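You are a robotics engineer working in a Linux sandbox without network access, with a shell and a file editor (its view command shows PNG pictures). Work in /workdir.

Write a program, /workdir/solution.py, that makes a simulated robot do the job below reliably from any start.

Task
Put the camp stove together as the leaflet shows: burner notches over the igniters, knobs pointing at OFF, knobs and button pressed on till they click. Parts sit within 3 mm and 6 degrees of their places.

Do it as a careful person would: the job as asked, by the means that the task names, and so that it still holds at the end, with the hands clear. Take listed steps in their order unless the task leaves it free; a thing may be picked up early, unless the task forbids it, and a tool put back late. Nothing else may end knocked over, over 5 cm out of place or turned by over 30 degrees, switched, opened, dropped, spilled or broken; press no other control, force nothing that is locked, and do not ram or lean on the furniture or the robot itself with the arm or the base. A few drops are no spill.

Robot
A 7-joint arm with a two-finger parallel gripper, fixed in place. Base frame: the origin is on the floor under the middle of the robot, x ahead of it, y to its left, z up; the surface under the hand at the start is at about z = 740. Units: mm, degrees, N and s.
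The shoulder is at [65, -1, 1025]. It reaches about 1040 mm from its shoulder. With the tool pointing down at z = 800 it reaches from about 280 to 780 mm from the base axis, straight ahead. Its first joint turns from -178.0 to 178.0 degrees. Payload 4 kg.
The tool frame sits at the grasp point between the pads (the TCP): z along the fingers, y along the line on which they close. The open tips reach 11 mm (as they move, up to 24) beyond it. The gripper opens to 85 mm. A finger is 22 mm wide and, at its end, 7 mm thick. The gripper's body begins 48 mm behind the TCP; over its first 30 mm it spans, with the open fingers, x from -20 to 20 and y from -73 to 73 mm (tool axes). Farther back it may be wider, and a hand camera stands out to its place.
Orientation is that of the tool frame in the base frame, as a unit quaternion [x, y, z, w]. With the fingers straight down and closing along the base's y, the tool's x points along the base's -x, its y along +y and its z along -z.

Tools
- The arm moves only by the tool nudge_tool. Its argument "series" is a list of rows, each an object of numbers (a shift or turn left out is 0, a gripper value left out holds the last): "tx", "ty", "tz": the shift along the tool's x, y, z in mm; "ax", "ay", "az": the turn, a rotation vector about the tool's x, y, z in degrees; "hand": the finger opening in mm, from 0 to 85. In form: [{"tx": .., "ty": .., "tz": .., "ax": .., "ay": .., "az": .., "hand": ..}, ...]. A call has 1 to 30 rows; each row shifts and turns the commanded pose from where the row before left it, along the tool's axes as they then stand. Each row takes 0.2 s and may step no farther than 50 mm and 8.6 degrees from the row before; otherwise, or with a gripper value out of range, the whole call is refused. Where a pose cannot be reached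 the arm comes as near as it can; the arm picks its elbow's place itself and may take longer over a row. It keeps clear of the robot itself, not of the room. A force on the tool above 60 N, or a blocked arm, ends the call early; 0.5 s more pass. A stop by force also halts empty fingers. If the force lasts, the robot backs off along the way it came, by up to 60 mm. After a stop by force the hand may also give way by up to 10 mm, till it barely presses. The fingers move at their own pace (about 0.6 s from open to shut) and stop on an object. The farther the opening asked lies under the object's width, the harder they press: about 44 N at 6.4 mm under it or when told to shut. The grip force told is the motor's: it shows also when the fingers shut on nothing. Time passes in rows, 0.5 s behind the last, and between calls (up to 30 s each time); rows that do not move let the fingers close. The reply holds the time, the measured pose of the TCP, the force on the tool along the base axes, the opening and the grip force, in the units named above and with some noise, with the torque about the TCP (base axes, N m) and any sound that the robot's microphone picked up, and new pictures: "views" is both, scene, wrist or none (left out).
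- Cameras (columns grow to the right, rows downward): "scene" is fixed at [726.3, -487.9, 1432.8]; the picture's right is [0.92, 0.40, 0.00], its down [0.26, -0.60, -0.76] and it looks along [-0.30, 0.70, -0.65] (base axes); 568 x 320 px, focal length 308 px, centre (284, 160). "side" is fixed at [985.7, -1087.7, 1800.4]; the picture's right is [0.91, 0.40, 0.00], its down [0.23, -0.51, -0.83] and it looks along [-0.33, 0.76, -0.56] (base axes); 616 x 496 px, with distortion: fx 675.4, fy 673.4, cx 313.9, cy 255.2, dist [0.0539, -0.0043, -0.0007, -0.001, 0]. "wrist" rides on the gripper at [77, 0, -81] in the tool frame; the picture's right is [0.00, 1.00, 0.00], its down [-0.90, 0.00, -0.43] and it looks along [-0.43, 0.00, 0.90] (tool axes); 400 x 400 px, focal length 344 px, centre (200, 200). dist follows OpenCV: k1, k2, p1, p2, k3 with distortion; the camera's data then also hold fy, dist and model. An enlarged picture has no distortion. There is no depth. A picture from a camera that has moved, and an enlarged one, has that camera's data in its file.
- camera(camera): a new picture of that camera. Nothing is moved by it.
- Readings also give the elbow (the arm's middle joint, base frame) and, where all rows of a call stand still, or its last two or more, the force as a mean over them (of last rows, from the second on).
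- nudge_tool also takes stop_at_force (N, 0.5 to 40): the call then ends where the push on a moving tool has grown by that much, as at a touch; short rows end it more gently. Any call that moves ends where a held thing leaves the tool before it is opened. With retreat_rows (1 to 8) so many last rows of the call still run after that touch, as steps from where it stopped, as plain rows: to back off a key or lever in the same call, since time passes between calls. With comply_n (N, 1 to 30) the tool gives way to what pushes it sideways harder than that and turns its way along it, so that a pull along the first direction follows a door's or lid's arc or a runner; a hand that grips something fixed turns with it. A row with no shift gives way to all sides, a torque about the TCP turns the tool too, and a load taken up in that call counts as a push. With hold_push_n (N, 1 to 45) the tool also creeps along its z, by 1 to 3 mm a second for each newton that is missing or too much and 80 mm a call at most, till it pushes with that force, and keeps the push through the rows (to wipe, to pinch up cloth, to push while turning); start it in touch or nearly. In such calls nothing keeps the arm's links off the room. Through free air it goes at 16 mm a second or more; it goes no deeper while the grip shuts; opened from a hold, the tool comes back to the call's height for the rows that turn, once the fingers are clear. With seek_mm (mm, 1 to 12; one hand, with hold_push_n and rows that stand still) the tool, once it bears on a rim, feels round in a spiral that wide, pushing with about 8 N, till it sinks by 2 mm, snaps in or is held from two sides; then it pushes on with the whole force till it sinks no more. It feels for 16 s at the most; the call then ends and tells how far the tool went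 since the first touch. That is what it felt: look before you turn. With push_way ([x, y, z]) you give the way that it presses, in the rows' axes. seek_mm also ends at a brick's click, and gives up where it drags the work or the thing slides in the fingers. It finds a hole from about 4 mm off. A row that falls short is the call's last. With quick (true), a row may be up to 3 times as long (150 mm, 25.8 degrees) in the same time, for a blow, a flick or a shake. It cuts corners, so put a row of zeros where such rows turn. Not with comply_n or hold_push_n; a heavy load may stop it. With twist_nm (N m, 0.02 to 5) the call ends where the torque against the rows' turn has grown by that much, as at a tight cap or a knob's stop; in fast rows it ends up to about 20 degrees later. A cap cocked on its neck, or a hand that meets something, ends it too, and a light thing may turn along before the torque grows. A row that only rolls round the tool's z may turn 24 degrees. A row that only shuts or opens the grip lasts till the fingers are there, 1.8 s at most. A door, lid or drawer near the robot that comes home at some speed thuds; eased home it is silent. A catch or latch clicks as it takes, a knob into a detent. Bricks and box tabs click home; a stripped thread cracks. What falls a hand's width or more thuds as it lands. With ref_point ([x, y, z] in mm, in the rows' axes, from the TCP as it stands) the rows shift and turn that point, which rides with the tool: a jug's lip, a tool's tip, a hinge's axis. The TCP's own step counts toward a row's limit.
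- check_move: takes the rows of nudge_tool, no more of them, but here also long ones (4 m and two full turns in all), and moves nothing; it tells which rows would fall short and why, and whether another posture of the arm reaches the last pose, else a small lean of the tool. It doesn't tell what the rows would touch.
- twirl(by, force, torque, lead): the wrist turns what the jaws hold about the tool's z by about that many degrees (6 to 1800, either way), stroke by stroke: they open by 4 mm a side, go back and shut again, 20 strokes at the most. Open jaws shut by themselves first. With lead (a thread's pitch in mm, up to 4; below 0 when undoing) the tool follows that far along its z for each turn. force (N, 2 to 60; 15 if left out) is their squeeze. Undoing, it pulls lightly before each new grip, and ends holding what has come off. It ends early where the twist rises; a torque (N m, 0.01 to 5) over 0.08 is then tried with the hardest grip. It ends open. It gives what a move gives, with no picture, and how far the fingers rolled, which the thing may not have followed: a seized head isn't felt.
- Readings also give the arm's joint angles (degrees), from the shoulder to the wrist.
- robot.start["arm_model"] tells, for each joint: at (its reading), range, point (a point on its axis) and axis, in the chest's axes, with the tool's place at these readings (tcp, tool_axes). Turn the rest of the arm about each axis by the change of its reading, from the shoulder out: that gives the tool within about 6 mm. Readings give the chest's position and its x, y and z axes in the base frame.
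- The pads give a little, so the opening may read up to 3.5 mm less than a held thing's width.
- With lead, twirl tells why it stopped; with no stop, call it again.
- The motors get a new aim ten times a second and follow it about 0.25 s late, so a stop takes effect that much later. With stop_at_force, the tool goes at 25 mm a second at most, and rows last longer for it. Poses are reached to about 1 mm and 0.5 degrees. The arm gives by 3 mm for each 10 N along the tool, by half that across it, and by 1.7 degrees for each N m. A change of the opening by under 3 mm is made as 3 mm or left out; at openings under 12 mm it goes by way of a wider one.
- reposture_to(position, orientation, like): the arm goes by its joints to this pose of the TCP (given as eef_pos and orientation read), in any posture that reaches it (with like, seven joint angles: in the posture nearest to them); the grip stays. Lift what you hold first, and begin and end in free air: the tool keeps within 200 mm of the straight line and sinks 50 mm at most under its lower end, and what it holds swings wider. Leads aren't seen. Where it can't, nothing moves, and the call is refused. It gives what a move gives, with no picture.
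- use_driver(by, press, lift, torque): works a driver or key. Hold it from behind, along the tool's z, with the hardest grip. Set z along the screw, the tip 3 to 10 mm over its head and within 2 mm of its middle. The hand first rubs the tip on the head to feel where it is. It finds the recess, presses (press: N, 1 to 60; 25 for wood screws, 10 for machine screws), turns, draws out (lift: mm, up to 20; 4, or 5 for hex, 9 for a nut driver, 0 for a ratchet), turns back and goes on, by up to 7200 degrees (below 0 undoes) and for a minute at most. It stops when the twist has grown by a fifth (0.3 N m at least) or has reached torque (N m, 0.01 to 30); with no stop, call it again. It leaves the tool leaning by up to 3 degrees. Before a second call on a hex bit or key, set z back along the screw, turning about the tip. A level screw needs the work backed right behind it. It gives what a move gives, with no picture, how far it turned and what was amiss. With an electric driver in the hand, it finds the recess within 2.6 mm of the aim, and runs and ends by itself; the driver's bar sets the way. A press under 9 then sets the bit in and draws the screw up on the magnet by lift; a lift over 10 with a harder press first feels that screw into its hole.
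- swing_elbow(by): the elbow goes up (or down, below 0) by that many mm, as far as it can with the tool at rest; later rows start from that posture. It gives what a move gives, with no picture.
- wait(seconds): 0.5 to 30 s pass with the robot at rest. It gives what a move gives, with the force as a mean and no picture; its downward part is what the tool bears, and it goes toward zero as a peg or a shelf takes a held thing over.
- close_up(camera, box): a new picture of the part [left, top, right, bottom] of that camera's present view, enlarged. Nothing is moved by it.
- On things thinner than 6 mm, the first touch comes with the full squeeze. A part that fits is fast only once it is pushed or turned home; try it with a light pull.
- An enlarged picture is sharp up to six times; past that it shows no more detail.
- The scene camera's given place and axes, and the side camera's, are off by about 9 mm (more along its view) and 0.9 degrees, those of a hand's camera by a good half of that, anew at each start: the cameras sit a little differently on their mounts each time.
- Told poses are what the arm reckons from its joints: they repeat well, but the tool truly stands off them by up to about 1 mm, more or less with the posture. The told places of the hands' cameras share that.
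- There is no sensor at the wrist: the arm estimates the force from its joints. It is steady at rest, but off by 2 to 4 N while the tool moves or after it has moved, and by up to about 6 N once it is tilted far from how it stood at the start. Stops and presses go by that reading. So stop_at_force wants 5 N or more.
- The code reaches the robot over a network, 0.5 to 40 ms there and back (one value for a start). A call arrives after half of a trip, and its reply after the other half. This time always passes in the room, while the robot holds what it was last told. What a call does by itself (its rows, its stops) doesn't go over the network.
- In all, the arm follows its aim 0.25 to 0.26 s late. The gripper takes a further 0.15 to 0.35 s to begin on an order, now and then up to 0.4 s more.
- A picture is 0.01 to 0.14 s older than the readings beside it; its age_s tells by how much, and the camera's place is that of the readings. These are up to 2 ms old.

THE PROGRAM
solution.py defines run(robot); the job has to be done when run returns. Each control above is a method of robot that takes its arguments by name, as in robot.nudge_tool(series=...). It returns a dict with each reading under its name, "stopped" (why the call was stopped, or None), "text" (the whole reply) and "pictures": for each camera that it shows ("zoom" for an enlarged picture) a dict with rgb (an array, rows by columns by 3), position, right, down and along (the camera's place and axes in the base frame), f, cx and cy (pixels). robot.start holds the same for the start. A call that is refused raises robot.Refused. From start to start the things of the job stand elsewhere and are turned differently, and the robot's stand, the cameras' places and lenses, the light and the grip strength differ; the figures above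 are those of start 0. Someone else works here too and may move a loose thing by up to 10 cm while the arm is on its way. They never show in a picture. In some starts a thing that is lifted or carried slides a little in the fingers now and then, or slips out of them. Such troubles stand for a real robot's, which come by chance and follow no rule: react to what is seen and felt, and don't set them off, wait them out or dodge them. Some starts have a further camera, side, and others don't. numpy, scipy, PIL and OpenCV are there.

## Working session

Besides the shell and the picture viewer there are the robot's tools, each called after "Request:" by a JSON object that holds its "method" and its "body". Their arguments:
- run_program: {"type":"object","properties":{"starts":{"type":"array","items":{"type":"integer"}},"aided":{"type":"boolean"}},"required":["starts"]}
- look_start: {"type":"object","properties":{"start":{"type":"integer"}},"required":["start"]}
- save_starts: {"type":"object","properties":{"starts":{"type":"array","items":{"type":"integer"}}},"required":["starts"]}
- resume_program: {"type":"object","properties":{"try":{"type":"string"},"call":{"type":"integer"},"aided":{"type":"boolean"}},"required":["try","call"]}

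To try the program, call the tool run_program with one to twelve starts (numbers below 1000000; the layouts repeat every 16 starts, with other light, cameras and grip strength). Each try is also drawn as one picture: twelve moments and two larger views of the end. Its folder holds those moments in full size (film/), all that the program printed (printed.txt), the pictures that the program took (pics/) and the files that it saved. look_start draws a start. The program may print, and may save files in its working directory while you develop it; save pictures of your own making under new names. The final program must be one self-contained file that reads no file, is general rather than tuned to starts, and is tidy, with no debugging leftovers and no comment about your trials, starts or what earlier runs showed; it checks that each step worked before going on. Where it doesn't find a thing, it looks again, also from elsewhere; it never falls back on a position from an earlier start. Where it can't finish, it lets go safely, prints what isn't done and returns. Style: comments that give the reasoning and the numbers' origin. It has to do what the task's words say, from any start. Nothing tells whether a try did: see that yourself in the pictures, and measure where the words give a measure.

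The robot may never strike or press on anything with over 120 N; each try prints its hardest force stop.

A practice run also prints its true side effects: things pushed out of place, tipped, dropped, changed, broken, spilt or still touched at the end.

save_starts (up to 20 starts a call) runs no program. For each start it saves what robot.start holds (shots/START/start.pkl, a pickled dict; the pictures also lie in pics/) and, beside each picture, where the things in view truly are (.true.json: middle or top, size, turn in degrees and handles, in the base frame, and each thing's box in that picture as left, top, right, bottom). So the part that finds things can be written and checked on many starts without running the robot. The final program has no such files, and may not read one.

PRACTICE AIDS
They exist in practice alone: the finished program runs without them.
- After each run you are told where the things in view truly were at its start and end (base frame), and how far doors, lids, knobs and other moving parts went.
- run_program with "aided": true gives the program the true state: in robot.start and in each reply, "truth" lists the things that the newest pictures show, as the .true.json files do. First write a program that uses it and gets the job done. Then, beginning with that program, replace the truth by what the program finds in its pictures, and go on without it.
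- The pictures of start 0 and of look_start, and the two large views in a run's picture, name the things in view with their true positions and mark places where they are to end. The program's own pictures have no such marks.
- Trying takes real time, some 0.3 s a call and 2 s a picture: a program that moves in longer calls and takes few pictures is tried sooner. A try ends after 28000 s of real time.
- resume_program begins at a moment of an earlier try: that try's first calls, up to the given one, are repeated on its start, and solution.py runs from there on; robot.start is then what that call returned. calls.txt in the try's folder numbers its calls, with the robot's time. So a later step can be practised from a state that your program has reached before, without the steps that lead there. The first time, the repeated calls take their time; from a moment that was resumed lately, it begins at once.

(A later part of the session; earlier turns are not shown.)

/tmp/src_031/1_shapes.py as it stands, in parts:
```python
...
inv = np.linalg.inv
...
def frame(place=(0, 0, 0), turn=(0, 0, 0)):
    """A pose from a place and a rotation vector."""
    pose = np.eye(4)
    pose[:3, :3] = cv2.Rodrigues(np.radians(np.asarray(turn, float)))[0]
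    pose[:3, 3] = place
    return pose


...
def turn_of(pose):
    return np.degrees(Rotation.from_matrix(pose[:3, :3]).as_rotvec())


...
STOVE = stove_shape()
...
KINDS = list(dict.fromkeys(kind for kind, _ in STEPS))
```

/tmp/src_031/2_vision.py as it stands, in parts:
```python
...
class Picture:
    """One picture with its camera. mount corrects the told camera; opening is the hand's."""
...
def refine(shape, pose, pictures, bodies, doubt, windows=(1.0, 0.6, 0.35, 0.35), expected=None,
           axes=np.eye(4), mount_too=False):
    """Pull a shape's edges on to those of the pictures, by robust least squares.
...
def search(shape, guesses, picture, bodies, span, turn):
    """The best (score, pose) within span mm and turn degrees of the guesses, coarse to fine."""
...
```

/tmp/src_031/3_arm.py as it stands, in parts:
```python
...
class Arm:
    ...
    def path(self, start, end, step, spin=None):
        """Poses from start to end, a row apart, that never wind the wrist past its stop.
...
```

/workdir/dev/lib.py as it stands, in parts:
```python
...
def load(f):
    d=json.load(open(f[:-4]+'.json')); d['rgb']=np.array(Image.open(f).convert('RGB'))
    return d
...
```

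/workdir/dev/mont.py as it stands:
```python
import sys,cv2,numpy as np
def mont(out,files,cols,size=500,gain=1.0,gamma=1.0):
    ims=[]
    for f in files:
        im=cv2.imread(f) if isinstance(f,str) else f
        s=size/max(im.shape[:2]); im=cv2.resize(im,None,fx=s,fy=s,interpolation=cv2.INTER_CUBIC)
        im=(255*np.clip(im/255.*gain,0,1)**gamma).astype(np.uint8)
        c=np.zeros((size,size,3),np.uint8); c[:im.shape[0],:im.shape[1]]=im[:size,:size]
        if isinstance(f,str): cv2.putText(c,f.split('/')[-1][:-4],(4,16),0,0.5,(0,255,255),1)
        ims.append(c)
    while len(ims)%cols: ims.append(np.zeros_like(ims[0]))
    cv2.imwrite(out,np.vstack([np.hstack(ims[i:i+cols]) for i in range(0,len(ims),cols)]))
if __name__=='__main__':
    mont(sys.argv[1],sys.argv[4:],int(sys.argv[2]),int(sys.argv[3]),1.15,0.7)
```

```bash
cd /workdir && python3 dev/mont.py /tmp/m.png 2 600 runs/032_start176/fit_02[3567]_*.jpg; grep -E "prepare|is_down|=====|put_on|verify t" runs/032_start181/log.txt | cut -c1-220
```

```text
  prepare t=49.4 stove [531.88 -53.05 739.98] [ -0.04   0.01 -89.24] mount [ 1.36 11.22  4.3 ] [ 0.71 -0.41 -0.71] parts 11
  locate t=56.1 ===== large drip bowl [410.44 433.04 740.  ] [ 0.    0.   -0.06]
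  is_down t=88.4 True part in goal [1.07 2.11 6.88] [ 0.61 -3.79  0.37]
  put_on t=91.6 stove change [-0.   -0.08  0.14] [-0.16 -0.14 -0.04]
  verify t=94.5 [ 0.47 -0.47  0.51] [-0.71  0.08 -0.  ] stove change [ 0.65 -0.26  0.87] [ 0.2  -0.04 -0.  ]
  locate t=101.2 ===== small drip bowl [ 354.47 -494.62  740.  ] [-0.    0.   -0.05]
  is_down t=136.6 True part in goal [-1.18 -1.03  2.67] [-0.56 -0.56 -0.6 ]
  put_on t=139.8 stove change [-1.02  0.73 -0.31] [ 0.    0.21 -0.01]
  verify t=142.3 [1.05 0.36 1.03] [-0.4  -0.12 -0.  ] stove change [-0.27 -0.5  -0.02] [-0.01  0.15  0.13]
  locate t=145.4 ===== large burner head [366.11 230.27 740.  ] [   0.      0.   -105.18]
  is_down t=168.7 True part in goal [1.25 1.07 2.08] [-0.25  0.23  0.13]
  put_on t=173.4 stove change [0.72 0.32 0.06] [-0.13 -0.17 -0.3 ]
  verify t=176.7 [-0.28 -0.77  1.03] [-1.29 -0.27 -0.22] stove change [0.59 0.17 0.26] [0.   0.03 0.28]
  locate t=179.6 ===== small burner head [ 339.24 -151.15  740.  ] [  0.     0.   -29.92]
  is_down t=215.4 True part in goal [1.06 1.21 1.36] [0.14 0.26 0.1 ]
  put_on t=219.3 stove change [-0.55 -0.1   0.38] [-0.07  0.05  0.03]
  verify t=226.4 [-0.16 -0.94  1.15] [-1.87 -0.3  -0.01] stove change [-0.06 -0.16 -0.13] [ 0.06  0.04 -0.03]
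  locate t=228.9 ===== large flame cap [341.37  64.15 740.01] [ 0.    0.   -0.07]
  is_down t=250.6 True part in goal [-0.74  0.04  4.79] [-2.12  6.36  0.03]
  put_on t=253.7 stove change [ 0.01  0.34 -0.51] [ 0.2  -0.05 -0.15]
  verify t=256.6 [-0.16  0.47  0.13] [-0.47 -0.26  0.  ] stove change [ 0.62 -1.23 -0.92] [-0.06 -0.13  0.06]
  locate t=259.8 ===== small flame cap [333.66 -64.48 740.01] [ 0.   -0.   -0.07]
  is_down t=280.1 False part in goal [0.31 0.67 5.39] [ 2.52  9.91 -0.19]
  is_down t=297.4 False part in goal [-4.91  1.27  2.37] [-0.01 -1.1  -1.83]
  !! put_on t=297.4: it did not go down on to its seat
  verify t=317.9 [-0.3  -0.41  1.7 ] [-2.06  0.21  2.44] stove change [-0.06 -1.28 -0.38] [-0.15 -0.04  0.04]
  locate t=351.8 ===== small flame cap [439.07 364.68 740.  ] [ 0.    0.   -0.05]
  is_down t=380.7 True part in goal [-0.92  1.04  2.98] [2.36 5.38 0.16]
  put_on t=383.9 stove change [0.01 0.56 0.68] [ 0.11  0.04 -0.01]
  verify t=386.3 [ 1.44 -0.61  0.63] [1.02 0.66 0.  ] stove change [ 0.27 -0.68 -0.92] [-0.05  0.04  0.03]
  locate t=389.5 ===== pan support [626.13 290.98 740.  ] [-0.    0.   70.85]
  is_down t=417.5 True part in goal [-1.06 -1.4   2.51] [ 0.07 -0.11 -0.07]
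  put_on t=420.7 stove change [0.26 0.97 0.42] [-0.08  0.08 -0.05]
  verify t=426.8 [0.6  0.39 1.18] [ 0.26 -0.02 -0.03] stove change [ 0.07 -0.34  0.1 ] [ 0.03 -0.02  0.2 ]
  locate t=430.9 ===== pan support [ 615.45 -429.42  740.  ] [ 0.   -0.    7.24]
  is_down t=456.6 False part in goal [1.01 0.17 9.32] [-0.13 -0.17 -0.01]
  is_down t=461.8 True part in goal [-1.24  2.61  2.39] [-0.21 -0.32 -0.13]
  put_on t=465.0 stove change [-0.49  0.95  0.47] [ 0.15 -0.13 -0.12]
  verify t=470.7 [0.77 0.39 1.3 ] [-0.24  0.09 -0.03] stove change [-0.1  -1.26 -1.45] [-0.07  0.08  0.02]
  locate t=474.0 ===== knob [472.17 221.05 740.  ] [  0.    -0.   -51.28]
  is_down t=496.0 False part in goal [ 0.67 -1.   10.83] [ 0.05 -0.15  0.32]
  is_down t=499.4 True part in goal [ 0.79 -1.3   4.04] [ 0.26 -0.07  0.67]
  put_on t=502.7 stove change [0.79 0.67 1.4 ] [ 0.04 -0.15 -0.03]
  verify t=517.3 [-0.21 -0.21  1.31] [ 0.25  0.   -0.13] stove change [ 0.83 -0.71 -0.35] [-0.06  0.07 -0.06]
  locate t=520.7 ===== knob [ 450.55 -344.06  740.  ] [  -0.     -0.   -126.98]
  is_down t=543.2 False part in goal [-0.22 -0.54 10.13] [ 0.23 -0.26  0.75]
  is_down t=547.5 True part in goal [-2.65 -1.1   2.79] [0.42 0.2  0.91]
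  put_on t=550.8 stove change [-2.05  1.02 -0.07] [ 0.03  0.1  -0.1 ]
  verify t=569.0 [ 0.05 -0.16  1.26] [0.5  0.12 0.75] stove change [-0.56 -0.54  0.08] [-0.06  0.02  0.23]
  locate t=571.6 ===== igniter button [ 488.74 -488.85  740.  ] [-0. -0.  0.]
  is_down t=592.6 False part in goal [ 1.17 -0.47 12.81] [ 0.14 -0.3  -0.21]
  is_down t=598.5 True part in goal [-2.46  0.29  2.98] [ 0.3  -0.71 -0.09]
  put_on t=601.7 stove change [ 1.12  0.04 -0.78] [ 0.02 -0.06 -0.11]
  verify t=604.5 [-0.39  0.18  0.39] [ 0.85  0.69 -0.  ] stove change [-0.72  0.05  1.37] [0.05 0.11 0.04]
  verify t=606.9 [-0.18  0.29  0.82] [-0.85 -0.02 -0.  ] stove change [ 1.09  0.16 -1.03] [-0.1  -0.06  0.1 ]
  verify t=609.0 [ 1.3  -1.12  1.07] [ 1.32  0.98 -0.  ] stove change [-0.76 -0.2   0.18] [-0.01  0.04 -0.06]
  verify t=611.2 [0.37 0.52 1.39] [ 0.2  -0.06  0.03] stove change [ 0.99 -0.05 -0.24] [-0.03 -0.04  0.02]
  verify t=614.0 [0.88 0.15 1.27] [0.07 0.06 0.04] stove change [-0.85 -0.04  0.68] [0.03 0.02 0.02]
  verify t=616.8 [-0.03  0.12  1.92] [-0.2   0.32 -0.14] stove change [0.88 0.68 0.31] [ 0.04 -0.1  -0.1 ]
  verify t=619.0 [ 0.38 -0.17  1.55] [-0.21  0.2   0.89] stove change [-1.25  0.06  0.07] [-0.    0.15  0.04]
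  verify t=620.6 [-0.2  -0.16  0.96] [0.48 0.55 0.  ] stove change [0.3  0.23 0.09] [ 0.07 -0.04  0.03]
```

View /tmp/m.png

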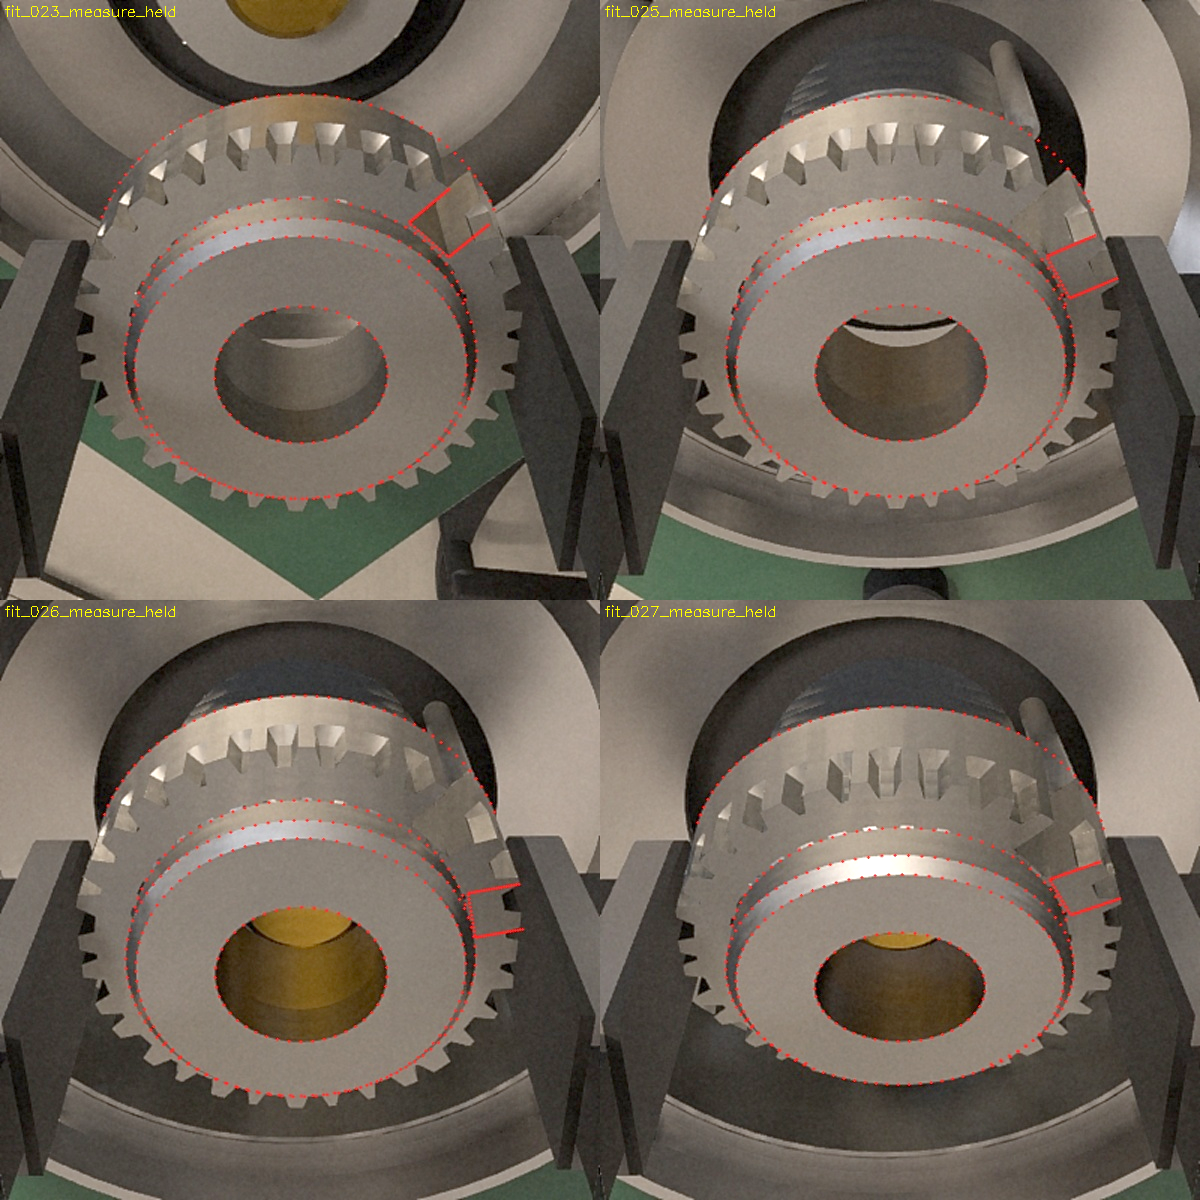

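```bash
cd /workdir && cat > dev/rolls.py <<'E'
import re,glob,sys
rows=[]
for f in sorted(glob.glob('runs/0[23]*_start*/log.txt')):
    part=None; last=''
    for l in open(f):
        m=re.search(r'===== ([a-z ]+) \[',l)
        if m: part=m.group(1)
        if ' measure_held q=' in l: last=l.strip()
        m=re.search(r'measure_held t=([\d.]+) change \[(.*?)\] \[(.*?)\]',l)
        if m and part and ('head' in part or 'knob' in part):
            r=[float(x) for x in m.group(3).split()]
            rows.append((abs(r[2]),f[5:-8],part,m.group(1),m.group(2),m.group(3),last[:last.index('spread')]))
print(len(rows))
for r in sorted(rows,reverse=True)[:28]: print(*r[1:])
E
python3 dev/rolls.py | cut -c1-250
```

```text
560
032_start176 large burner head 175.7 -0.04  0.    0.02  0.02 -0.12 17.86 fit 25 measure_held q=0.78 n=356 (0.77 0.77 0.78 0.77 0.77 0.75 0.76 0.76) 
032_start176 large burner head 179.3  0.1   0.01 -0.04  0.09  0.62 15.61 fit 26 measure_held q=0.78 n=355 (0.76 0.76 0.76 0.76 0.77 0.76 0.77 0.78) 
032_start176 large burner head 196.8  1.63  0.03 -0.38  -2.07  10.32 -15.05 fit 27 measure_held q=0.77 n=343 (0.34 0.35 0.77 0.32 0.74 0.36 0.76 0.33) 
025_start8 large burner head 362.7 -0.34 -0.04  0.14  4.74 -2.3  10.66 fit 34 measure_held q=0.90 n=288 (0.88 0.87 0.90 0.87 0.90 0.87 0.90 0.87) 
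031_start164 large burner head 168.4  0.81 -0.52  1.15 -0.88  1.66 -6.44 fit 23 measure_held q=0.84 n=339 (0.75 0.75 0.84 0.83 0.84 0.84 0.79 0.79) 
025_start8 large burner head 349.7 -0.04 -0.02  0.03 -3.58 -0.   -6.18 fit 32 measure_held q=0.84 n=290 (0.83 0.82 0.83 0.83 0.83 0.83 0.84 0.84) 
024_start9 knob 1396.0 0.27 0.16 1.39 0.51 5.91 4.72 fit 117 measure_held q=0.87 n=232 (0.79 0.81 0.86 0.86 0.87 0.86 0.79 0.81) 
024_start9 large burner head 361.5  1.04 -0.7   1.1  2.79 0.12 4.23 fit 30 measure_held q=0.84 n=346 (0.84 0.27 0.84 0.84 0.76 0.76 0.84 0.84) 
032_start173 small burner head 211.7  0.35 -0.95 -0.98 -0.3  -0.26  3.96 fit 31 measure_held q=0.88 n=279 (0.88 0.87 0.87 0.88 0.87 0.88 0.87 0.87) 
031_start160 knob 433.2 -0.44  0.22  2.46 -0.02  5.24  3.43 fit 82 measure_held q=0.88 n=252 (0.80 0.80 0.84 0.84 0.87 0.88 0.80 0.80) 
032_start177 knob 455.1 -0.43 -0.13  1.94 2.01 3.04 3.12 fit 81 measure_held q=0.91 n=219 (0.91 0.82 0.81 0.79 0.91 0.82 0.81 0.80) 
031_start166 knob 432.7  0.43 -0.15  0.47 0.35 3.53 2.93 fit 79 measure_held q=0.81 n=222 (0.72 0.72 0.72 0.72 0.72 0.72 0.81 0.80) 
031_start160 knob 429.4 -0.03  0.21 -0.45 -2.   -2.85 -2.63 fit 81 measure_held q=0.81 n=257 (0.79 0.78 0.79 0.78 0.81 0.81 0.76 0.81) 
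024_start9 knob 1392.9 -0.84 -0.97 -0.81 -1.55 -3.01 -2.58 fit 115 measure_held q=0.83 n=224 (0.83 0.50 0.79 0.78 0.77 0.78 0.77 0.78) 
032_start176 knob 571.2 -0.39 -0.24  0.71 1.56 2.17 2.45 fit 93 measure_held q=0.83 n=271 (0.79 0.79 0.82 0.79 0.79 0.79 0.83 0.82) 
025_start13 knob 1941.7  0.23 -0.15  0.13 1.12 3.21 2.42 fit 140 measure_held q=0.83 n=270 (0.76 0.74 0.83 0.83 0.83 0.83 0.83 0.80) 
025_start13 knob 1938.0 -0.04  0.12 -0.3  -0.94 -2.94 -2.37 fit 139 measure_held q=0.80 n=271 (0.78 0.77 0.80 0.80 0.78 0.77 0.77 0.77) 
031_start170 knob 437.4  1.07  0.91 -0.72 -2.93  1.06 -2.35 fit 79 measure_held q=0.78 n=232 (0.77 0.78 0.75 0.77 0.76 0.77 0.74 0.77) 
032_start165 knob 404.2  0.27  0.16 -0.21 -1.2   2.42 -2.22 fit 71 measure_held q=0.84 n=257 (0.81 0.80 0.83 0.81 0.80 0.77 0.80 0.84) 
031_start162 knob 398.2  0.12 -0.31  0.71 -1.55  2.38 -2.22 fit 73 measure_held q=0.86 n=231 (0.76 0.79 0.84 0.82 0.76 0.79 0.86 0.82) 
031_start160 knob 375.4  0.49 -0.41  1.14 -0.17  3.8   2.14 fit 71 measure_held q=0.86 n=256 (0.83 0.80 0.86 0.83 0.86 0.86 0.83 0.83) 
031_start167 knob 597.5  0.15 -0.66  1.51 -0.2   3.86  1.94 fit 88 measure_held q=0.84 n=256 (0.80 0.80 0.82 0.82 0.84 0.80 0.80 0.78) 
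032_start179 knob 466.5 0.46 0.32 0.44 -0.25  3.16  1.93 fit 81 measure_held q=0.91 n=216 (0.91 0.91 0.73 0.79 0.73 0.74 0.91 0.90) 
032_start179 knob 411.9 0.34 0.45 0.51 -0.1  3.3 -1.9 fit 73 measure_held q=0.81 n=220 (0.76 0.74 0.77 0.78 0.79 0.81 0.76 0.77) 
032_start178 knob 425.1  0.48 -0.03 -1.9  -0.63 -4.23  1.86 fit 81 measure_held q=0.76 n=221 (0.75 0.75 0.76 0.74 0.75 0.75 0.75 0.75) 
031_start161 knob 457.4 0.28 0.72 0.52 -1.03  3.07 -1.85 fit 80 measure_held q=0.77 n=221 (0.75 0.72 0.75 0.74 0.75 0.73 0.74 0.77) 
032_start179 knob 473.1  1.92  0.14 -2.65  0.42 -2.64 -1.78 fit 84 measure_held q=0.77 n=215 (0.68 0.73 0.77 0.76 0.76 0.71 0.77 0.77) 
030_start5 knob 121.0 -0.37  1.29  1.1  -0.85  2.95 -1.75 fit 15 measure_held q=0.85 n=215 (0.72 0.65 0.73 0.68 0.85 0.73 0.73 0.75) 
```

```bash
cd /workdir && grep -E "fit_stove" runs/032_start181/log.txt | cut -c1-150 | tail -22; grep -h prepare runs/03[12]_*/log.txt | sed 's/.*mount//'
```

```text
      fit 43 fit_stove q=0.91 n=430 (0.83 0.91 0.90 0.91 0.90) spread=[0.09 0.1  0.18 0.07 0.07 0.03]
      fit 48 fit_stove q=0.80 n=159 (0.69 0.80 0.80 0.77 0.78) spread=[0.09 0.19 0.24 0.06 0.07 0.04]
      fit 52 fit_stove q=0.88 n=476 (0.85 0.88 0.88 0.88 0.88) spread=[0.08 0.1  0.16 0.07 0.07 0.03]
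      fit 58 fit_stove q=0.92 n=122 (0.71 0.90 0.92 0.89 0.89) spread=[0.11 0.13 0.19 0.08 0.08 0.03]
      fit 61 fit_stove q=0.94 n=416 (0.84 0.94 0.94 0.94 0.94) spread=[0.09 0.1  0.17 0.08 0.07 0.03]
      fit 66 fit_stove q=0.69 n=114 (0.56 0.67 0.67 0.67 0.69) spread=[0.08 0.14 0.2  0.08 0.07 0.03]
      fit 69 fit_stove q=0.86 n=342 (0.80 0.86 0.86 0.86 0.86) spread=[0.1  0.1  0.2  0.08 0.08 0.04]
      fit 74 fit_stove q=0.92 n=155 (0.80 0.92 0.91 0.92 0.92) spread=[0.09 0.1  0.14 0.07 0.07 0.04]
      fit 78 fit_stove q=0.83 n=361 (0.67 0.83 0.82 0.83 0.82) spread=[0.11 0.1  0.18 0.08 0.07 0.04]
      fit 83 fit_stove q=0.97 n=130 (0.77 0.97 0.95 0.95 0.95) spread=[0.11 0.13 0.2  0.09 0.08 0.04]
      fit 87 fit_stove q=0.91 n=218 (0.90 0.91 0.90 0.90 0.90) spread=[0.08 0.12 0.2  0.09 0.08 0.04]
      fit 92 fit_stove q=0.86 n=110 (0.81 0.83 0.86 0.85 0.85) spread=[0.13 0.11 0.21 0.08 0.09 0.03]
      fit 96 fit_stove q=0.82 n=185 (0.75 0.82 0.81 0.81 0.80) spread=[0.09 0.13 0.22 0.09 0.08 0.04]
      fit 101 fit_stove q=0.97 n=86 (0.86 0.97 0.97 0.97 0.97) spread=[0.1  0.15 0.36 0.09 0.1  0.06]
      fit 105 fit_stove q=0.93 n=103 (0.82 0.93 0.92 0.93 0.93) spread=[0.11 0.12 0.2  0.1  0.08 0.04]
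      fit 107 fit_stove q=0.69 n=190 (0.62 0.68 0.68 0.69 0.68) spread=[0.09 0.11 0.21 0.08 0.08 0.04]
      fit 109 fit_stove q=0.74 n=186 (0.69 0.73 0.71 0.74 0.74) spread=[0.09 0.1  0.21 0.07 0.08 0.04]
      fit 111 fit_stove q=0.80 n=240 (0.76 0.80 0.79 0.79 0.78) spread=[0.1  0.1  0.21 0.08 0.08 0.04]
      fit 113 fit_stove q=0.83 n=235 (0.76 0.83 0.83 0.83 0.83) spread=[0.1  0.09 0.18 0.08 0.08 0.04]
      fit 115 fit_stove q=0.85 n=117 (0.85 0.83 0.82 0.81 0.81) spread=[0.09 0.13 0.22 0.09 0.08 0.04]
      fit 117 fit_stove q=0.83 n=149 (0.81 0.83 0.82 0.83 0.83) spread=[0.09 0.13 0.18 0.09 0.08 0.04]
      fit 119 fit_stove q=0.89 n=132 (0.88 0.89 0.87 0.87 0.87) spread=[0.1  0.11 0.21 0.1  0.07 0.03]
 [-1.09  2.58  5.21] [ 0.5  -1.01  0.11] parts 11
 [-0.51  7.07  4.94] [ 0.5  -0.52  0.75] parts 11
 [ 1.86  3.57 -4.1 ] [-0.33  0.32 -0.14] parts 12
 [0.53 2.16 3.84] [-0.27 -0.1   0.53] parts 11
 [ 4.06 -1.78  2.15] [-0.76  0.23 -0.27] parts 11
  !! prepare t=96.5: finding the stove, after 3 tries
 [ 2.95  0.91 -0.74] [0.19 0.   0.51] parts 11
 [-0.44  0.14 -2.48] [-0.65 -0.31 -0.49] parts 11
 [-2.16  2.27  2.77] [ 0.32 -0.01  0.25] parts 11
 [ 1.95  6.12 -4.83] [ 0.11 -0.1  -0.21] parts 11
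 [ 0.26  2.12 -3.09] [ 0.18 -0.14  0.11] parts 11
 [ 1.13 -2.53  2.82] [ 0.08  0.26 -0.03] parts 11
 [ 4.14 -1.94  2.25] [-0.8   0.21 -0.6 ] parts 11
 [ 5.18 -2.84 13.42] [ 0.61  0.54 -0.1 ] parts 11
 [-0.86  0.18  3.12] [ 0.3  -0.3   0.05] parts 11
 [ -0.59  -5.73 -10.4 ] [0.15 0.07 0.06] parts 11
 [ 0.02  0.03 -1.42] [-0.35  0.45  0.5 ] parts 11
 [ 2.88 -1.29  1.09] [ 0.39  0.1  -0.06] parts 11
 [ -0.05   3.39 -11.08] [0.43 0.52 0.23] parts 11
 [ 0.12  3.38 -3.7 ] [0.05 0.12 0.18] parts 11
 [-5.93 -1.42  7.31] [0.05 0.28 0.18] parts 11
 [ 0.5  -0.13  8.73] [-0.29  0.32 -0.26] parts 11
 [ 2.52 -2.43  7.73] [ 0.36 -0.53 -0.6 ] parts 11
 [ 1.36 11.22  4.3 ] [ 0.71 -0.41 -0.71] parts 11
```

```bash
cd /workdir && cat dev/lib.py; cat > dev/bundle.py <<'E'
import sys; sys.path.insert(0,'/workdir/dev')
from lib import *
import pickle
np.set_printoptions(precision=2,suppress=True,linewidth=200)
def pic(d):
    rgb=cv2.imdecode(d['png'],1)
    t=d['told']
    return Picture(dict(rgb=rgb,right=t[:3,0],down=t[:3,1],along=t[:3,2],position=t[:3,3],f=d['focal'],cx=d['middle'][0]+.5,cy=d['middle'][1]+.5),d['mount'],d['opening'])
SH={k.name:k.shape for k in KINDS}; SH['stove']=STOVE
if __name__=='__main__':
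  for run in sys.argv[1:]:
    ds=[pickle.load(open(f,'rb')) for f in sorted(glob.glob(run+'/fit_*.pkl'))]
    ds=[d for d in ds if d['caller']=='fit_stove']
    mount0=ds[-1]['mount']
    views=[]
    for d in ds:
        p=pic(d); b=[(SH[n],q) for n,q in d['bodies']]
        f=refine(STOVE,d['pose'],[p],b,(9,9,9,2,2,3),(1,0.6,0.4,0.4))
        views.append((p,inv(p.camera)@f.pose,f.spread))
    def placed(v): return frame(v[:3],v[3:6]),frame(v[6:9],v[9:12])
    def res(v,told=None):
        m,s=placed(v); out=[]
        for p,seen,sp in views:
            e=inv(s)@p.told@m@seen
            out.append(np.concatenate([e[:3,3],turn_of(e)]))
        return np.array(out)
    s0=ds[-1]['pose']
    v0=np.concatenate([mount0[:3,3],turn_of(mount0),s0[:3,3],turn_of(s0)])
    W=np.array([1,1,1,5,5,5])
    r0=least_squares(lambda v:(res(np.concatenate([v0[:6],v]))*W).ravel(),v0[6:],loss='soft_l1').x
    r=least_squares(lambda v:(res(v)*W).ravel(),v0,loss='soft_l1').x
    print(run,'online',v0[:6],'rms',np.sqrt((res(np.concatenate([v0[:6],r0]))**2).mean(0)))
    print(' '*len(run),'bundle',r[:6],'rms',np.sqrt((res(r)**2).mean(0)),'stove',r[6:])
E
python3 dev/bundle.py runs/032_start181 runs/032_start165 runs/032_start164 runs/032_start174
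```

```text
import glob, json, sys, os, time
import numpy as np
from PIL import Image
src=''.join(open(f).read() for f in sorted(glob.glob('/workdir/src/[1-9]*.py')))
exec(compile(src,'src','exec'))
def load(f):
    d=json.load(open(f[:-4]+'.json')); d['rgb']=np.array(Image.open(f).convert('RGB'))
    return d
def truth(s):
    t={}
    for f in glob.glob(f'/workdir/shots/{s%16}/pics/*.true.json'):
        for x in json.load(open(f))['things']: t[(x['name'],tuple(x['centre']))]=x
    return list(t.values())
def survey_dir(s):
    return '/workdir/runs/006_start0' if s==0 else glob.glob(f'/workdir/runs/00[78]_start{s}')[0]
def survey(s):
    d=survey_dir(s); cal=np.load(d+'/cal.npz')
    return cal,[Picture(load(f),cal['mount'],85) for f in sorted(glob.glob(d+'/pics/*wrist.png'))[-6:]]
def draw(pic,items,bodies=(),scale=2):
    im=cv2.resize(pic.rgb,None,fx=scale,fy=scale,interpolation=cv2.INTER_CUBIC)
    for shape,pose in items:
        which,n=pic.edges(shape,pose,[b for b in bodies if b[0] is not shape])
        for u in (pic.project(carry(pose,shape.points[which]))+0.5)*scale-0.5:
            cv2.circle(im,(int(round(u[0]*16)),int(round(u[1]*16))),12,(255,0,0),-1,cv2.LINE_AA,4)
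    return im
import pickle
SHAPES={k.name:k.shape for k in KINDS}; SHAPES['stove']=STOVE
KIND={k.name:k for k in KINDS}
def loadfit(f):
    d=pickle.load(open(f,'rb')); t=d['told']
    pic=Picture(dict(rgb=cv2.imdecode(d['png'],1),right=t[:3,0],down=t[:3,1],along=t[:3,2],position=t[:3,3],f=d['focal'],cx=d['middle'][0]+.5,cy=d['middle'][1]+.5),d['mount'],d['opening'])
    return d,pic,[(SHAPES[n],q) for n,q in d['bodies']]
def unpack(d):
    t=d['told']
    return Picture(dict(rgb=cv2.imdecode(d['png'],1),right=t[:3,0],down=t[:3,1],along=t[:3,2],position=t[:3,3],f=d['focal'],cx=d['middle'][0]+.5,cy=d['middle'][1]+.5),d['mount'],d['opening'])
def loaddrop(f):
    d=pickle.load(open(f,'rb')); d['wide']=unpack(d['wide']); d['pics']=[unpack(p) for p in d['pics']]
    d['bodies']=[(SHAPES[n],q) for n,q in d['bodies']]; d['kind']=KIND[d['kind']]; d['name']=f.split('/')[-2][4:].replace('start','s')+'/'+f[-6:-4]
    return d
def sheet(ims,labels,cols,size,out):
    T=[]
    for im,l in zip(ims,labels):
        im=cv2.resize(im,(size,size),interpolation=cv2.INTER_AREA); cv2.putText(im,l,(3,13),0,0.42,(255,255,0),1,cv2.LINE_AA); T.append(im)
    while len(T)%cols: T.append(0*T[0])
    Image.fromarray(np.vstack([np.hstack(T[i:i+cols]) for i in range(0,len(T),cols)])).save(out)
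runs/032_start181 online [ 1.36 11.22  4.3   0.71 -0.41 -0.71] rms [0.64 0.68 1.   0.47 0.34 0.09]
                  bundle [ 1.03  9.05  6.31  0.36 -0.36 -0.63] rms [0.69 0.66 0.89 0.39 0.26 0.08] stove [531.83 -53.01 738.45  -0.27   0.11 -89.31]
runs/032_start165 online [ 5.18 -2.84 13.42  0.61  0.54 -0.1 ] rms [0.39 0.52 0.74 0.32 0.21 0.09]
                  bundle [ 4.93 -4.19 15.2   0.46  0.62 -0.  ] rms [0.33 0.44 0.7  0.28 0.2  0.09] stove [533.34 -52.61 738.38  -0.05   0.1  -89.33]
runs/032_start164 online [ 4.14 -1.94  2.25 -0.8   0.21 -0.6 ] rms [0.44 0.7  0.95 0.23 0.2  0.05]
                  bundle [ 4.41 -2.36  3.47 -0.8   0.16 -0.35] rms [0.36 0.47 0.98 0.23 0.21 0.05] stove [594.81 420.44 738.77   0.01   0.01 -38.56]
runs/032_start174 online [ 0.02  0.03 -1.42 -0.35  0.45  0.5 ] rms [0.55 0.78 1.05 0.46 0.28 0.09]
                  bundle [-0.42 -1.05  0.6  -0.42  0.54  0.3 ] rms [0.33 0.61 1.02 0.45 0.29 0.09] stove [416.81 403.9  737.84  -0.01  -0.09 -39.04]
```

```bash
cd /workdir && n=$(grep -n "t=520.7 =====" runs/032_start181/log.txt | head -1 | cut -d: -f1); sed -n "$((n)),$((n+62))p" runs/032_start181/log.txt | cut -c1-330 | sed 's/stopped in row \([0-9]*\): the force on the tool changed.*/STOP row \1/'
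```

```text
  locate t=520.7 ===== knob [ 450.55 -344.06  740.  ] [  -0.     -0.   -126.98]
      fit 90 inspect q=0.77 n=266 (0.77 0.77) spread=[0.02 0.02 0.01 0.01 0.01 0.13]
  inspect t=528.4 True [ 451.68 -343.4   740.  ] [  -0.     -0.   -127.04]
      nudge t=531.8 {'stop_at_force': 8} pos=[451.5, -343.5, 764.4] F=[-0.1, -2.0, 0.1] w=51.9 gf=0.1 stopped=None [] 
      nudge t=533.3 {} pos=[451.5, -343.6, 764.5] F=[0.0, -2.1, 0.1] w=38.0 gf=29.6 stopped=None [] 
  take t=533.3 tilt 0 q=[-38.7, 47.6, 4.4, 90.7, -4.8, 41.7, -66.7]
  carry_over t=537.6 q=[-23.2, 21.3, -5.7, 111.4, 2.4, 47.4, -58.4]
      fit 91 measure_held q=0.93 n=221 (0.48 0.37 0.93 0.89 0.79 0.79 0.93 0.89) spread=[0.05 0.02 0.07 0.13 0.16 0.19]
  measure_held t=537.6 change [-2.64  0.4  -0.63] [-0.52  3.45  1.28] F=[0.6, -0.7, 0.4] w=38.0
      fit 92 fit_stove q=0.86 n=110 (0.81 0.83 0.86 0.85 0.85) spread=[0.13 0.11 0.21 0.08 0.09 0.03]
  carry_over t=539.1 q=[-29.9, 25.4, -6.2, 104.7, -0.3, 51.6, -48.3]
      fit 93 measure_held q=0.93 n=221 (0.92 0.90 0.93 0.93 0.92 0.90 0.92 0.93) spread=[0.04 0.02 0.08 0.15 0.16 0.19]
  measure_held t=540.6 change [ 0.14 -0.03 -0.39] [ 0.14 -0.2   0.73] F=[1.1, -2.3, -0.3] w=38.0
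      nudge t=541.8 {'stop_at_force': 8} pos=[436.0, -160.5, 849.4] F=[0.8, -2.6, 1.2] w=38.0 gf=29.2 stopped=None [] 
      nudge t=543.2 {'stop_at_force': 8} pos=[436.2, -160.2, 847.1] F=[0.2, -1.6, 0.7] w=38.0 gf=30.2 stopped=STOP row 5
      fit 94 measure_held q=0.92 n=221 (0.90 0.90 0.88 0.90 0.89 0.88 0.91 0.92) spread=[0.05 0.03 0.07 0.16 0.16 0.19]
  measure_held t=543.2 change [-0.15 -0.04  0.56] [ 0.1   0.39 -0.73] F=[0.2, -1.6, 0.7] w=38.0
  is_down t=543.2 False part in goal [-0.22 -0.54 10.13] [ 0.23 -0.26  0.75]
      nudge t=547.5 {'hold_push_n': 10, 'push_way': [0.05704916065947427, 0.010292044511542246, 0.9983183195192913], 'seek_mm': 4} pos=[435.5, -157.9, 839.7] F=[-0.5, -0.2, 1.7] w=38.0 gf=29.6 stopped=stopped in row 6: it sank and bears again, or is held from two sides; the commanded pose is now the measured o [('the tool went s
      fit 95 measure_held q=0.92 n=221 (0.91 0.91 0.89 0.89 0.91 0.91 0.87 0.92) spread=[0.04 0.02 0.07 0.15 0.16 0.19]
  measure_held t=547.5 change [-0.04  0.07 -0.05] [-0.2  -0.3  -0.32] F=[-0.5, -0.2, 1.7] w=38.0
  is_down t=547.5 True part in goal [-2.65 -1.1   2.79] [0.42 0.2  0.91]
      nudge t=549.2 {} pos=[435.5, -157.8, 838.7] F=[0.0, -1.3, -1.5] w=46.1 gf=0.0 stopped=None [] 
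  release t=550.8 
  put_on t=550.8 stove change [-2.05  1.02 -0.07] [ 0.03  0.1  -0.1 ]
      nudge t=556.6 {'stop_at_force': 8} pos=[435.2, -157.1, 860.2] F=[0.6, -2.9, -1.0] w=18.0 gf=0.0 stopped=None [] 
      nudge t=558.0 {'stop_at_force': 8} pos=[436.6, -156.1, 850.7] F=[0.2, -1.6, 2.9] w=18.0 gf=0.0 stopped=None [] 
      nudge t=559.7 {'hold_push_n': 14, 'push_way': [-0.0019919641446454, -0.0020079638566493528, 0.9999960000719987]} pos=[437.0, -156.0, 850.3] F=[-0.9, -1.6, 13.8] w=18.0 gf=0.1 stopped=None [] 
      nudge t=561.4 {'hold_push_n': 20, 'push_way': [-0.003983904386294731, -0.004015903618312574, 0.9999840003839908]} pos=[436.9, -155.6, 849.2] F=[-3.1, -1.4, 21.0] w=18.3 gf=0.9 stopped=None [('heard', 'snap')] 
  press t=563.8 
      fit 96 fit_stove q=0.82 n=185 (0.75 0.82 0.81 0.81 0.80) spread=[0.09 0.13 0.22 0.09 0.08 0.04]
      fit 97 verify q=0.96 n=277 (0.96) spread=[0.03 0.04 0.16 0.15 0.09 0.12]
  verify t=569.0 [ 0.05 -0.16  1.26] [0.5  0.12 0.75] stove change [-0.56 -0.54  0.08] [-0.06  0.02  0.23]
  empty_hand t=569.0 
      fit 98 inspect q=1.00 n=180 (1.00 1.00) spread=[0.01 0.01 0.01 0.01 0.01 5.  ]
  inspect t=571.6 True [ 488.74 -488.85  740.  ] [-0. -0.  0.]
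  locate t=571.6 ===== igniter button [ 488.74 -488.85  740.  ] [-0. -0.  0.]
      fit 99 inspect q=0.97 n=270 (0.97 0.97) spread=[0.01 0.01 0.01 0.01 0.01 5.  ]
  inspect t=577.2 True [ 488.42 -489.21  740.  ] [ 0.   -0.   -0.01]
      nudge t=580.2 {'stop_at_force': 8} pos=[487.9, -489.5, 768.5] F=[1.4, -2.0, 1.5] w=34.5 gf=0.1 stopped=None [] 
      nudge t=581.7 {} pos=[487.9, -489.5, 768.5] F=[1.4, -2.0, 1.5] w=19.7 gf=29.7 stopped=None [] 
  take t=581.7 tilt -0 q=[-45.7, 61.9, 8.2, 55.7, -8.2, 62.9, 53.3]
  carry_over t=587.2 q=[-6.5, 15.8, 3.7, 118.8, -1.7, 45.6, 12.0]
      fit 100 measure_held q=0.95 n=270 (0.42 0.43 0.95 0.94 0.95 0.95 0.66 0.65) spread=[0.07 0.03 0.09 0.16 0.11 2.99]
  measure_held t=587.2 change [-2.7   0.44 -2.22] [0.01 0.33 0.06] F=[-1.3, -2.4, -1.1] w=19.7
      fit 101 fit_stove q=0.97 n=86 (0.86 0.97 0.97 0.97 0.97) spread=[0.1  0.15 0.36 0.09 0.1  0.06]
  carry_over t=588.6 q=[-5.9, 20.8, 3.5, 111.7, -1.9, 47.7, 11.3]
      fit 102 measure_held q=0.94 n=270 (0.93 0.93 0.93 0.93 0.94 0.94 0.93 0.93) spread=[0.07 0.12 0.09 0.13 0.11 2.97]
  measure_held t=590.2 change [ 0.04  0.01 -0.04] [-0.03  0.04 -0.  ] F=[-0.3, -2.5, 0.5] w=19.7
      nudge t=591.2 {'stop_at_force': 8} pos=[436.7, -54.5, 851.9] F=[-0.4, -1.9, 0.0] w=19.7 gf=29.9 stopped=None [] 
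      nudge t=592.6 {'stop_at_force': 8} pos=[437.2, -54.4, 851.5] F=[-1.1, -2.0, -0.6] w=19.7 gf=29.8 stopped=STOP row 4
      fit 103 measure_held q=0.93 n=270 (0.93 0.93 0.93 0.93 0.93 0.93 0.93 0.93) spread=[0.06 0.12 0.09 0.13 0.12 2.97]
  measure_held t=592.6 change [ 0.05 -0.01 -0.09] [ 0.04 -0.08  0.  ] F=[-1.1, -2.0, -0.6] w=19.7
  is_down t=592.6 False part in goal [ 1.17 -0.47 12.81] [ 0.14 -0.3  -0.21]
      nudge t=598.5 {'hold_push_n': 10, 'push_way': [-1.5999680006399165e-05, 0.003999920001599791, 0.9999920001599968], 'seek_mm': 4} pos=[433.3, -53.6, 841.2] F=[0.5, -2.4, 2.1] w=19.7 gf=30.0 stopped=stopped in row 6: it sank and bears again, or is held from two sides; the commanded pose is now the measured o [('the tool went
      fit 104 measure_held q=0.92 n=268 (0.92 0.92 0.92 0.92 0.92 0.92 0.92 0.92) spread=[0.06 0.11 0.09 0.13 0.11 2.97]
  measure_held t=598.5 change [ 0.16 -0.07 -0.48] [ 0.5   0.18 -0.01] F=[0.5, -2.4, 2.1] w=19.7
  is_down t=598.5 True part in goal [-2.46  0.29  2.98] [ 0.3  -0.71 -0.09]
      nudge t=600.2 {} pos=[433.3, -53.6, 841.2] F=[-0.2, -2.2, 0.6] w=27.5 gf=0.2 stopped=None [] 
  release t=601.7 
  put_on t=601.7 stove change [ 1.12  0.04 -0.78] [ 0.02 -0.06 -0.11]
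      fit 105 fit_stove q=0.93 n=103 (0.82 0.93 0.92 0.93 0.93) spread=[0.11 0.12 0.2  0.1  0.08 0.04]
      fit 106 verify q=1.00 n=180 (1.00) spread=[0.16 0.16 0.2  0.55 0.55 5.  ]
```

```bash
cd /workdir && python3 dev/mont.py /tmp/m.png 3 500 runs/032_start181/fit_09[1-5]_*.jpg runs/032_start181/fit_101_*.jpg
```

```text
(no output)
```

View /tmp/m.png

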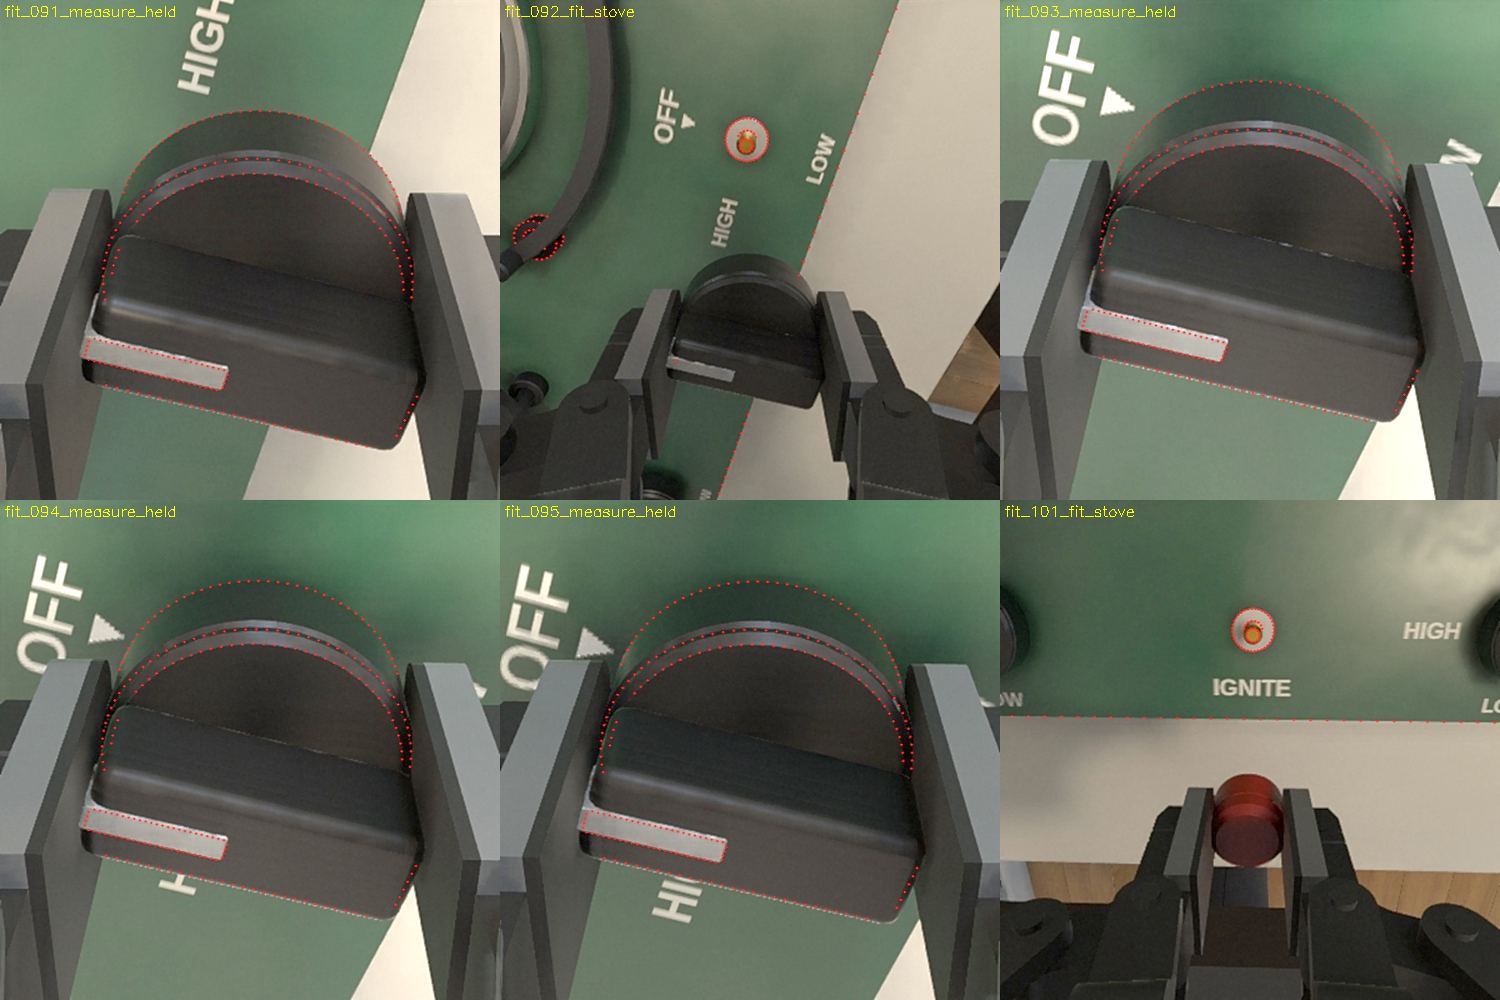

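```bash
cd /workdir && cat > dev/firsts.py <<'E'
import re,glob,sys,numpy as np
np.set_printoptions(precision=1,suppress=True,linewidth=250)
for d in sys.argv[1:]:
    rows=[];first=False;downs=[]
    for l in open(d+'/log.txt'):
        m=re.search(r'===== ([a-z ]+) \[',l)
        if m: part=m.group(1)
        if 'prepare t' in l and 'mount' in l: mount=l.split('mount')[1].split('parts')[0]
        if l.startswith('  take t'): first=True
        m=re.search(r'measure_held t=([\d.]+) change \[(.*?)\] \[(.*?)\]',l)
        if m and first:
            first=False
            if 'bowl' not in part and 'support' not in part: rows.append([float(x) for x in m.group(2).split()])
    if rows: print(d[5:],'median',np.median(rows,0),'x',np.array(rows)[:,0],'z',np.array(rows)[:,2],mount, 'seeks',open(d+'/log.txt').read().count('seek_mm'))
E
python3 dev/firsts.py runs/03[12]_*
```

```text
031_start160 median [-0.1 -0.  -0.8] x [-0.1 -0.1  0.2 -0.2  0.5  0.4 -0.1] z [-0.8 -1.  -0.7 -0.8  1.1 -0.5 -0.8]  [-1.09  2.58  5.21] [ 0.5  -1.01  0.11]  seeks 0
031_start161 median [ 0.1  0.4 -1. ] x [ 0.1 -0.1  0.4  0.2  0.1  0.3  0.1] z [-1.3 -1.  -1.  -0.9  0.8  0.5 -1.1]  [-0.51  7.07  4.94] [ 0.5  -0.52  0.75]  seeks 1
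031_start162 median [-0.2 -0.5  0. ] x [ 0.2 -0.2  0.5 -0.6  0.1 -0.2 -0.3] z [-0.2 -0.6  0.   0.2  0.7  1.  -0.3]  [ 1.86  3.57 -4.1 ] [-0.33  0.32 -0.14]  seeks 0
031_start163 median [-0.1 -0.1 -0.3] x [ 0.1  0.2 -0.3 -0.4 -0.1 -0.  -0.1] z [-0.4 -0.8 -0.3 -0.1  1.   1.1 -0.3]  [0.53 2.16 3.84] [-0.27 -0.1   0.53]  seeks 1
031_start164 median [ 0.6 -0.2  0.4] x [ 0.8 -0.5  0.5  0.9] z [ 1.1 -0.  -0.   0.8]  [ 4.06 -1.78  2.15] [-0.76  0.23 -0.27]  seeks 0
031_start166 median [ 0.2 -0.1 -0.3] x [-0.   0.3  0.2 -0.1  0.2  0.4  0.6] z [-0.8 -0.7 -0.2 -0.4  1.1  0.5 -0.3]  [ 2.95  0.91 -0.74] [0.19 0.   0.51]  seeks 1
031_start167 median [-0.  -0.7 -0.4] x [-0.   0.6 -0.7 -0.1 -0.1  0.1  1.1] z [-0.7 -0.9 -0.4 -0.3  0.6  1.5 -0.8]  [-0.44  0.14 -2.48] [-0.65 -0.31 -0.49]  seeks 0
031_start168 median [ 0.3 -0.3 -0.2] x [ 0.3  0.1 -0.1  0.   1.8  0.5  0.3] z [-0.2 -0.4  0.1  0.3  0.3 -0.6 -0.3]  [-2.16  2.27  2.77] [ 0.32 -0.01  0.25]  seeks 0
031_start169 median [ 0.3 -0.3 -0.7] x [ 0.3  0.1  0.3  1.   0.8  1.  -0.1] z [-1.1 -1.  -0.7 -0.3  0.5 -0.7 -0.5]  [ 1.95  6.12 -4.83] [ 0.11 -0.1  -0.21]  seeks 0
031_start170 median [ 0.5  0.7 -0.8] x [0.5 0.7 0.3 0.1 0.8 1.1 0.5] z [-1.3 -1.3 -0.8 -0.8  0.5 -0.7 -0.2]  [ 0.26  2.12 -3.09] [ 0.18 -0.14  0.11]  seeks 0
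031_start171 median [ 0.2  0.2 -0.5] x [ 0.  -0.5  0.5  0.4  0.8  0.2 -0.3] z [-0.8 -0.9 -0.3 -0.5 -0.8  1.  -0.5]  [ 1.13 -2.53  2.82] [ 0.08  0.26 -0.03]  seeks 0
032_start164 median [ 0.2 -0.2 -0.1] x [-0.  -0.3  0.3  0.2 -0.4  0.7  0.6] z [-0.1  0.   0.1  0.1 -0.5 -0.3 -0.2]  [ 4.14 -1.94  2.25] [-0.8   0.21 -0.6 ]  seeks 0
032_start165 median [ 0.4  0.2 -0.6] x [ 0.5  0.4  0.3 -1.2  0.3  0.8  0.4] z [-0.6 -0.9 -0.5 -0.5 -0.2 -1.  -1. ]  [ 5.18 -2.84 13.42] [ 0.61  0.54 -0.1 ]  seeks 0
032_start172 median [-0.   0.1 -0.6] x [ 0.5 -0.1 -0.3  0.3  0.5 -0.  -0.3] z [-0.9 -0.3 -0.7 -0.6  0.5  0.6 -0.9]  [-0.86  0.18  3.12] [ 0.3  -0.3   0.05]  seeks 1
032_start173 median [ 0.3 -0.5 -0.6] x [ 0.1  0.3 -0.   0.3  0.3  0.2  0.8] z [-0.7 -1.  -0.4 -0.6 -1.1  0.8 -0.4]  [ -0.59  -5.73 -10.4 ] [0.15 0.07 0.06]  seeks 0
032_start174 median [ 0.   0.5 -0.1] x [ 0.2  0.4 -0.2 -0.4  0.1 -0.  -0.1] z [-0.4 -0.8 -0.1  0.2  0.7  0.5 -0.7]  [ 0.02  0.03 -1.42] [-0.35  0.45  0.5 ]  seeks 1
032_start175 median [ 0.5 -0.4 -0.8] x [ 0.4 -0.3  0.5  0.9  0.5  1.   0.9] z [-1.  -0.6 -0.9  0.  -0.8 -0.8 -0.4]  [ 2.88 -1.29  1.09] [ 0.39  0.1  -0.06]  seeks 0
032_start176 median [ 0.2 -0.1 -0.4] x [ 0.5  0.6  0.1  0.2  0.2  0.1 -0.4 -0. ] z [-0.8 -0.4 -0.9 -0.3 -0.2  0.9 -0.8 -0.5]  [ -0.05   3.39 -11.08] [0.43 0.52 0.23]  seeks 1
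032_start177 median [ 0.2  0.5 -0.7] x [ 0.4  0.2  0.1  0.6  0.6 -0.3  0. ] z [-0.7 -0.9 -0.3 -0.7 -1.   0.2 -0.6]  [ 0.12  3.38 -3.7 ] [0.05 0.12 0.18]  seeks 0
032_start178 median [ 0.1 -0.3 -0.8] x [ 0.6  0.1 -0.1  0.   0.1  0.1 -0.3] z [-0.8 -1.1 -0.8 -0.4  0.   0.  -1. ]  [-5.93 -1.42  7.31] [0.05 0.28 0.18]  seeks 0
032_start179 median [ 0.3  0.2 -1. ] x [0.1 0.6 0.5 0.2 0.3 0.5 0. ] z [-1.2 -1.4 -1.  -0.8  0.5  0.4 -1.2]  [ 0.5  -0.13  8.73] [-0.29  0.32 -0.26]  seeks 1
032_start180 median [ 0.1 -0.3 -0.3] x [-0.2 -0.4  0.1  0.5  0.2  0.4 -0.4] z [ 0.1 -0.3 -0.1  0.1 -0.9 -0.8 -0.4]  [ 2.52 -2.43  7.73] [ 0.36 -0.53 -0.6 ]  seeks 1
032_start181 median [-2.4  0.3 -2.5] x [-1.7 -2.1 -2.6 -2.2 -2.6 -0.8 -2.6 -2.7] z [-2.5 -2.8 -2.8 -2.5 -2.  -3.3 -0.6 -2.2]  [ 1.36 11.22  4.3 ] [ 0.71 -0.41 -0.71]  seeks 5
```

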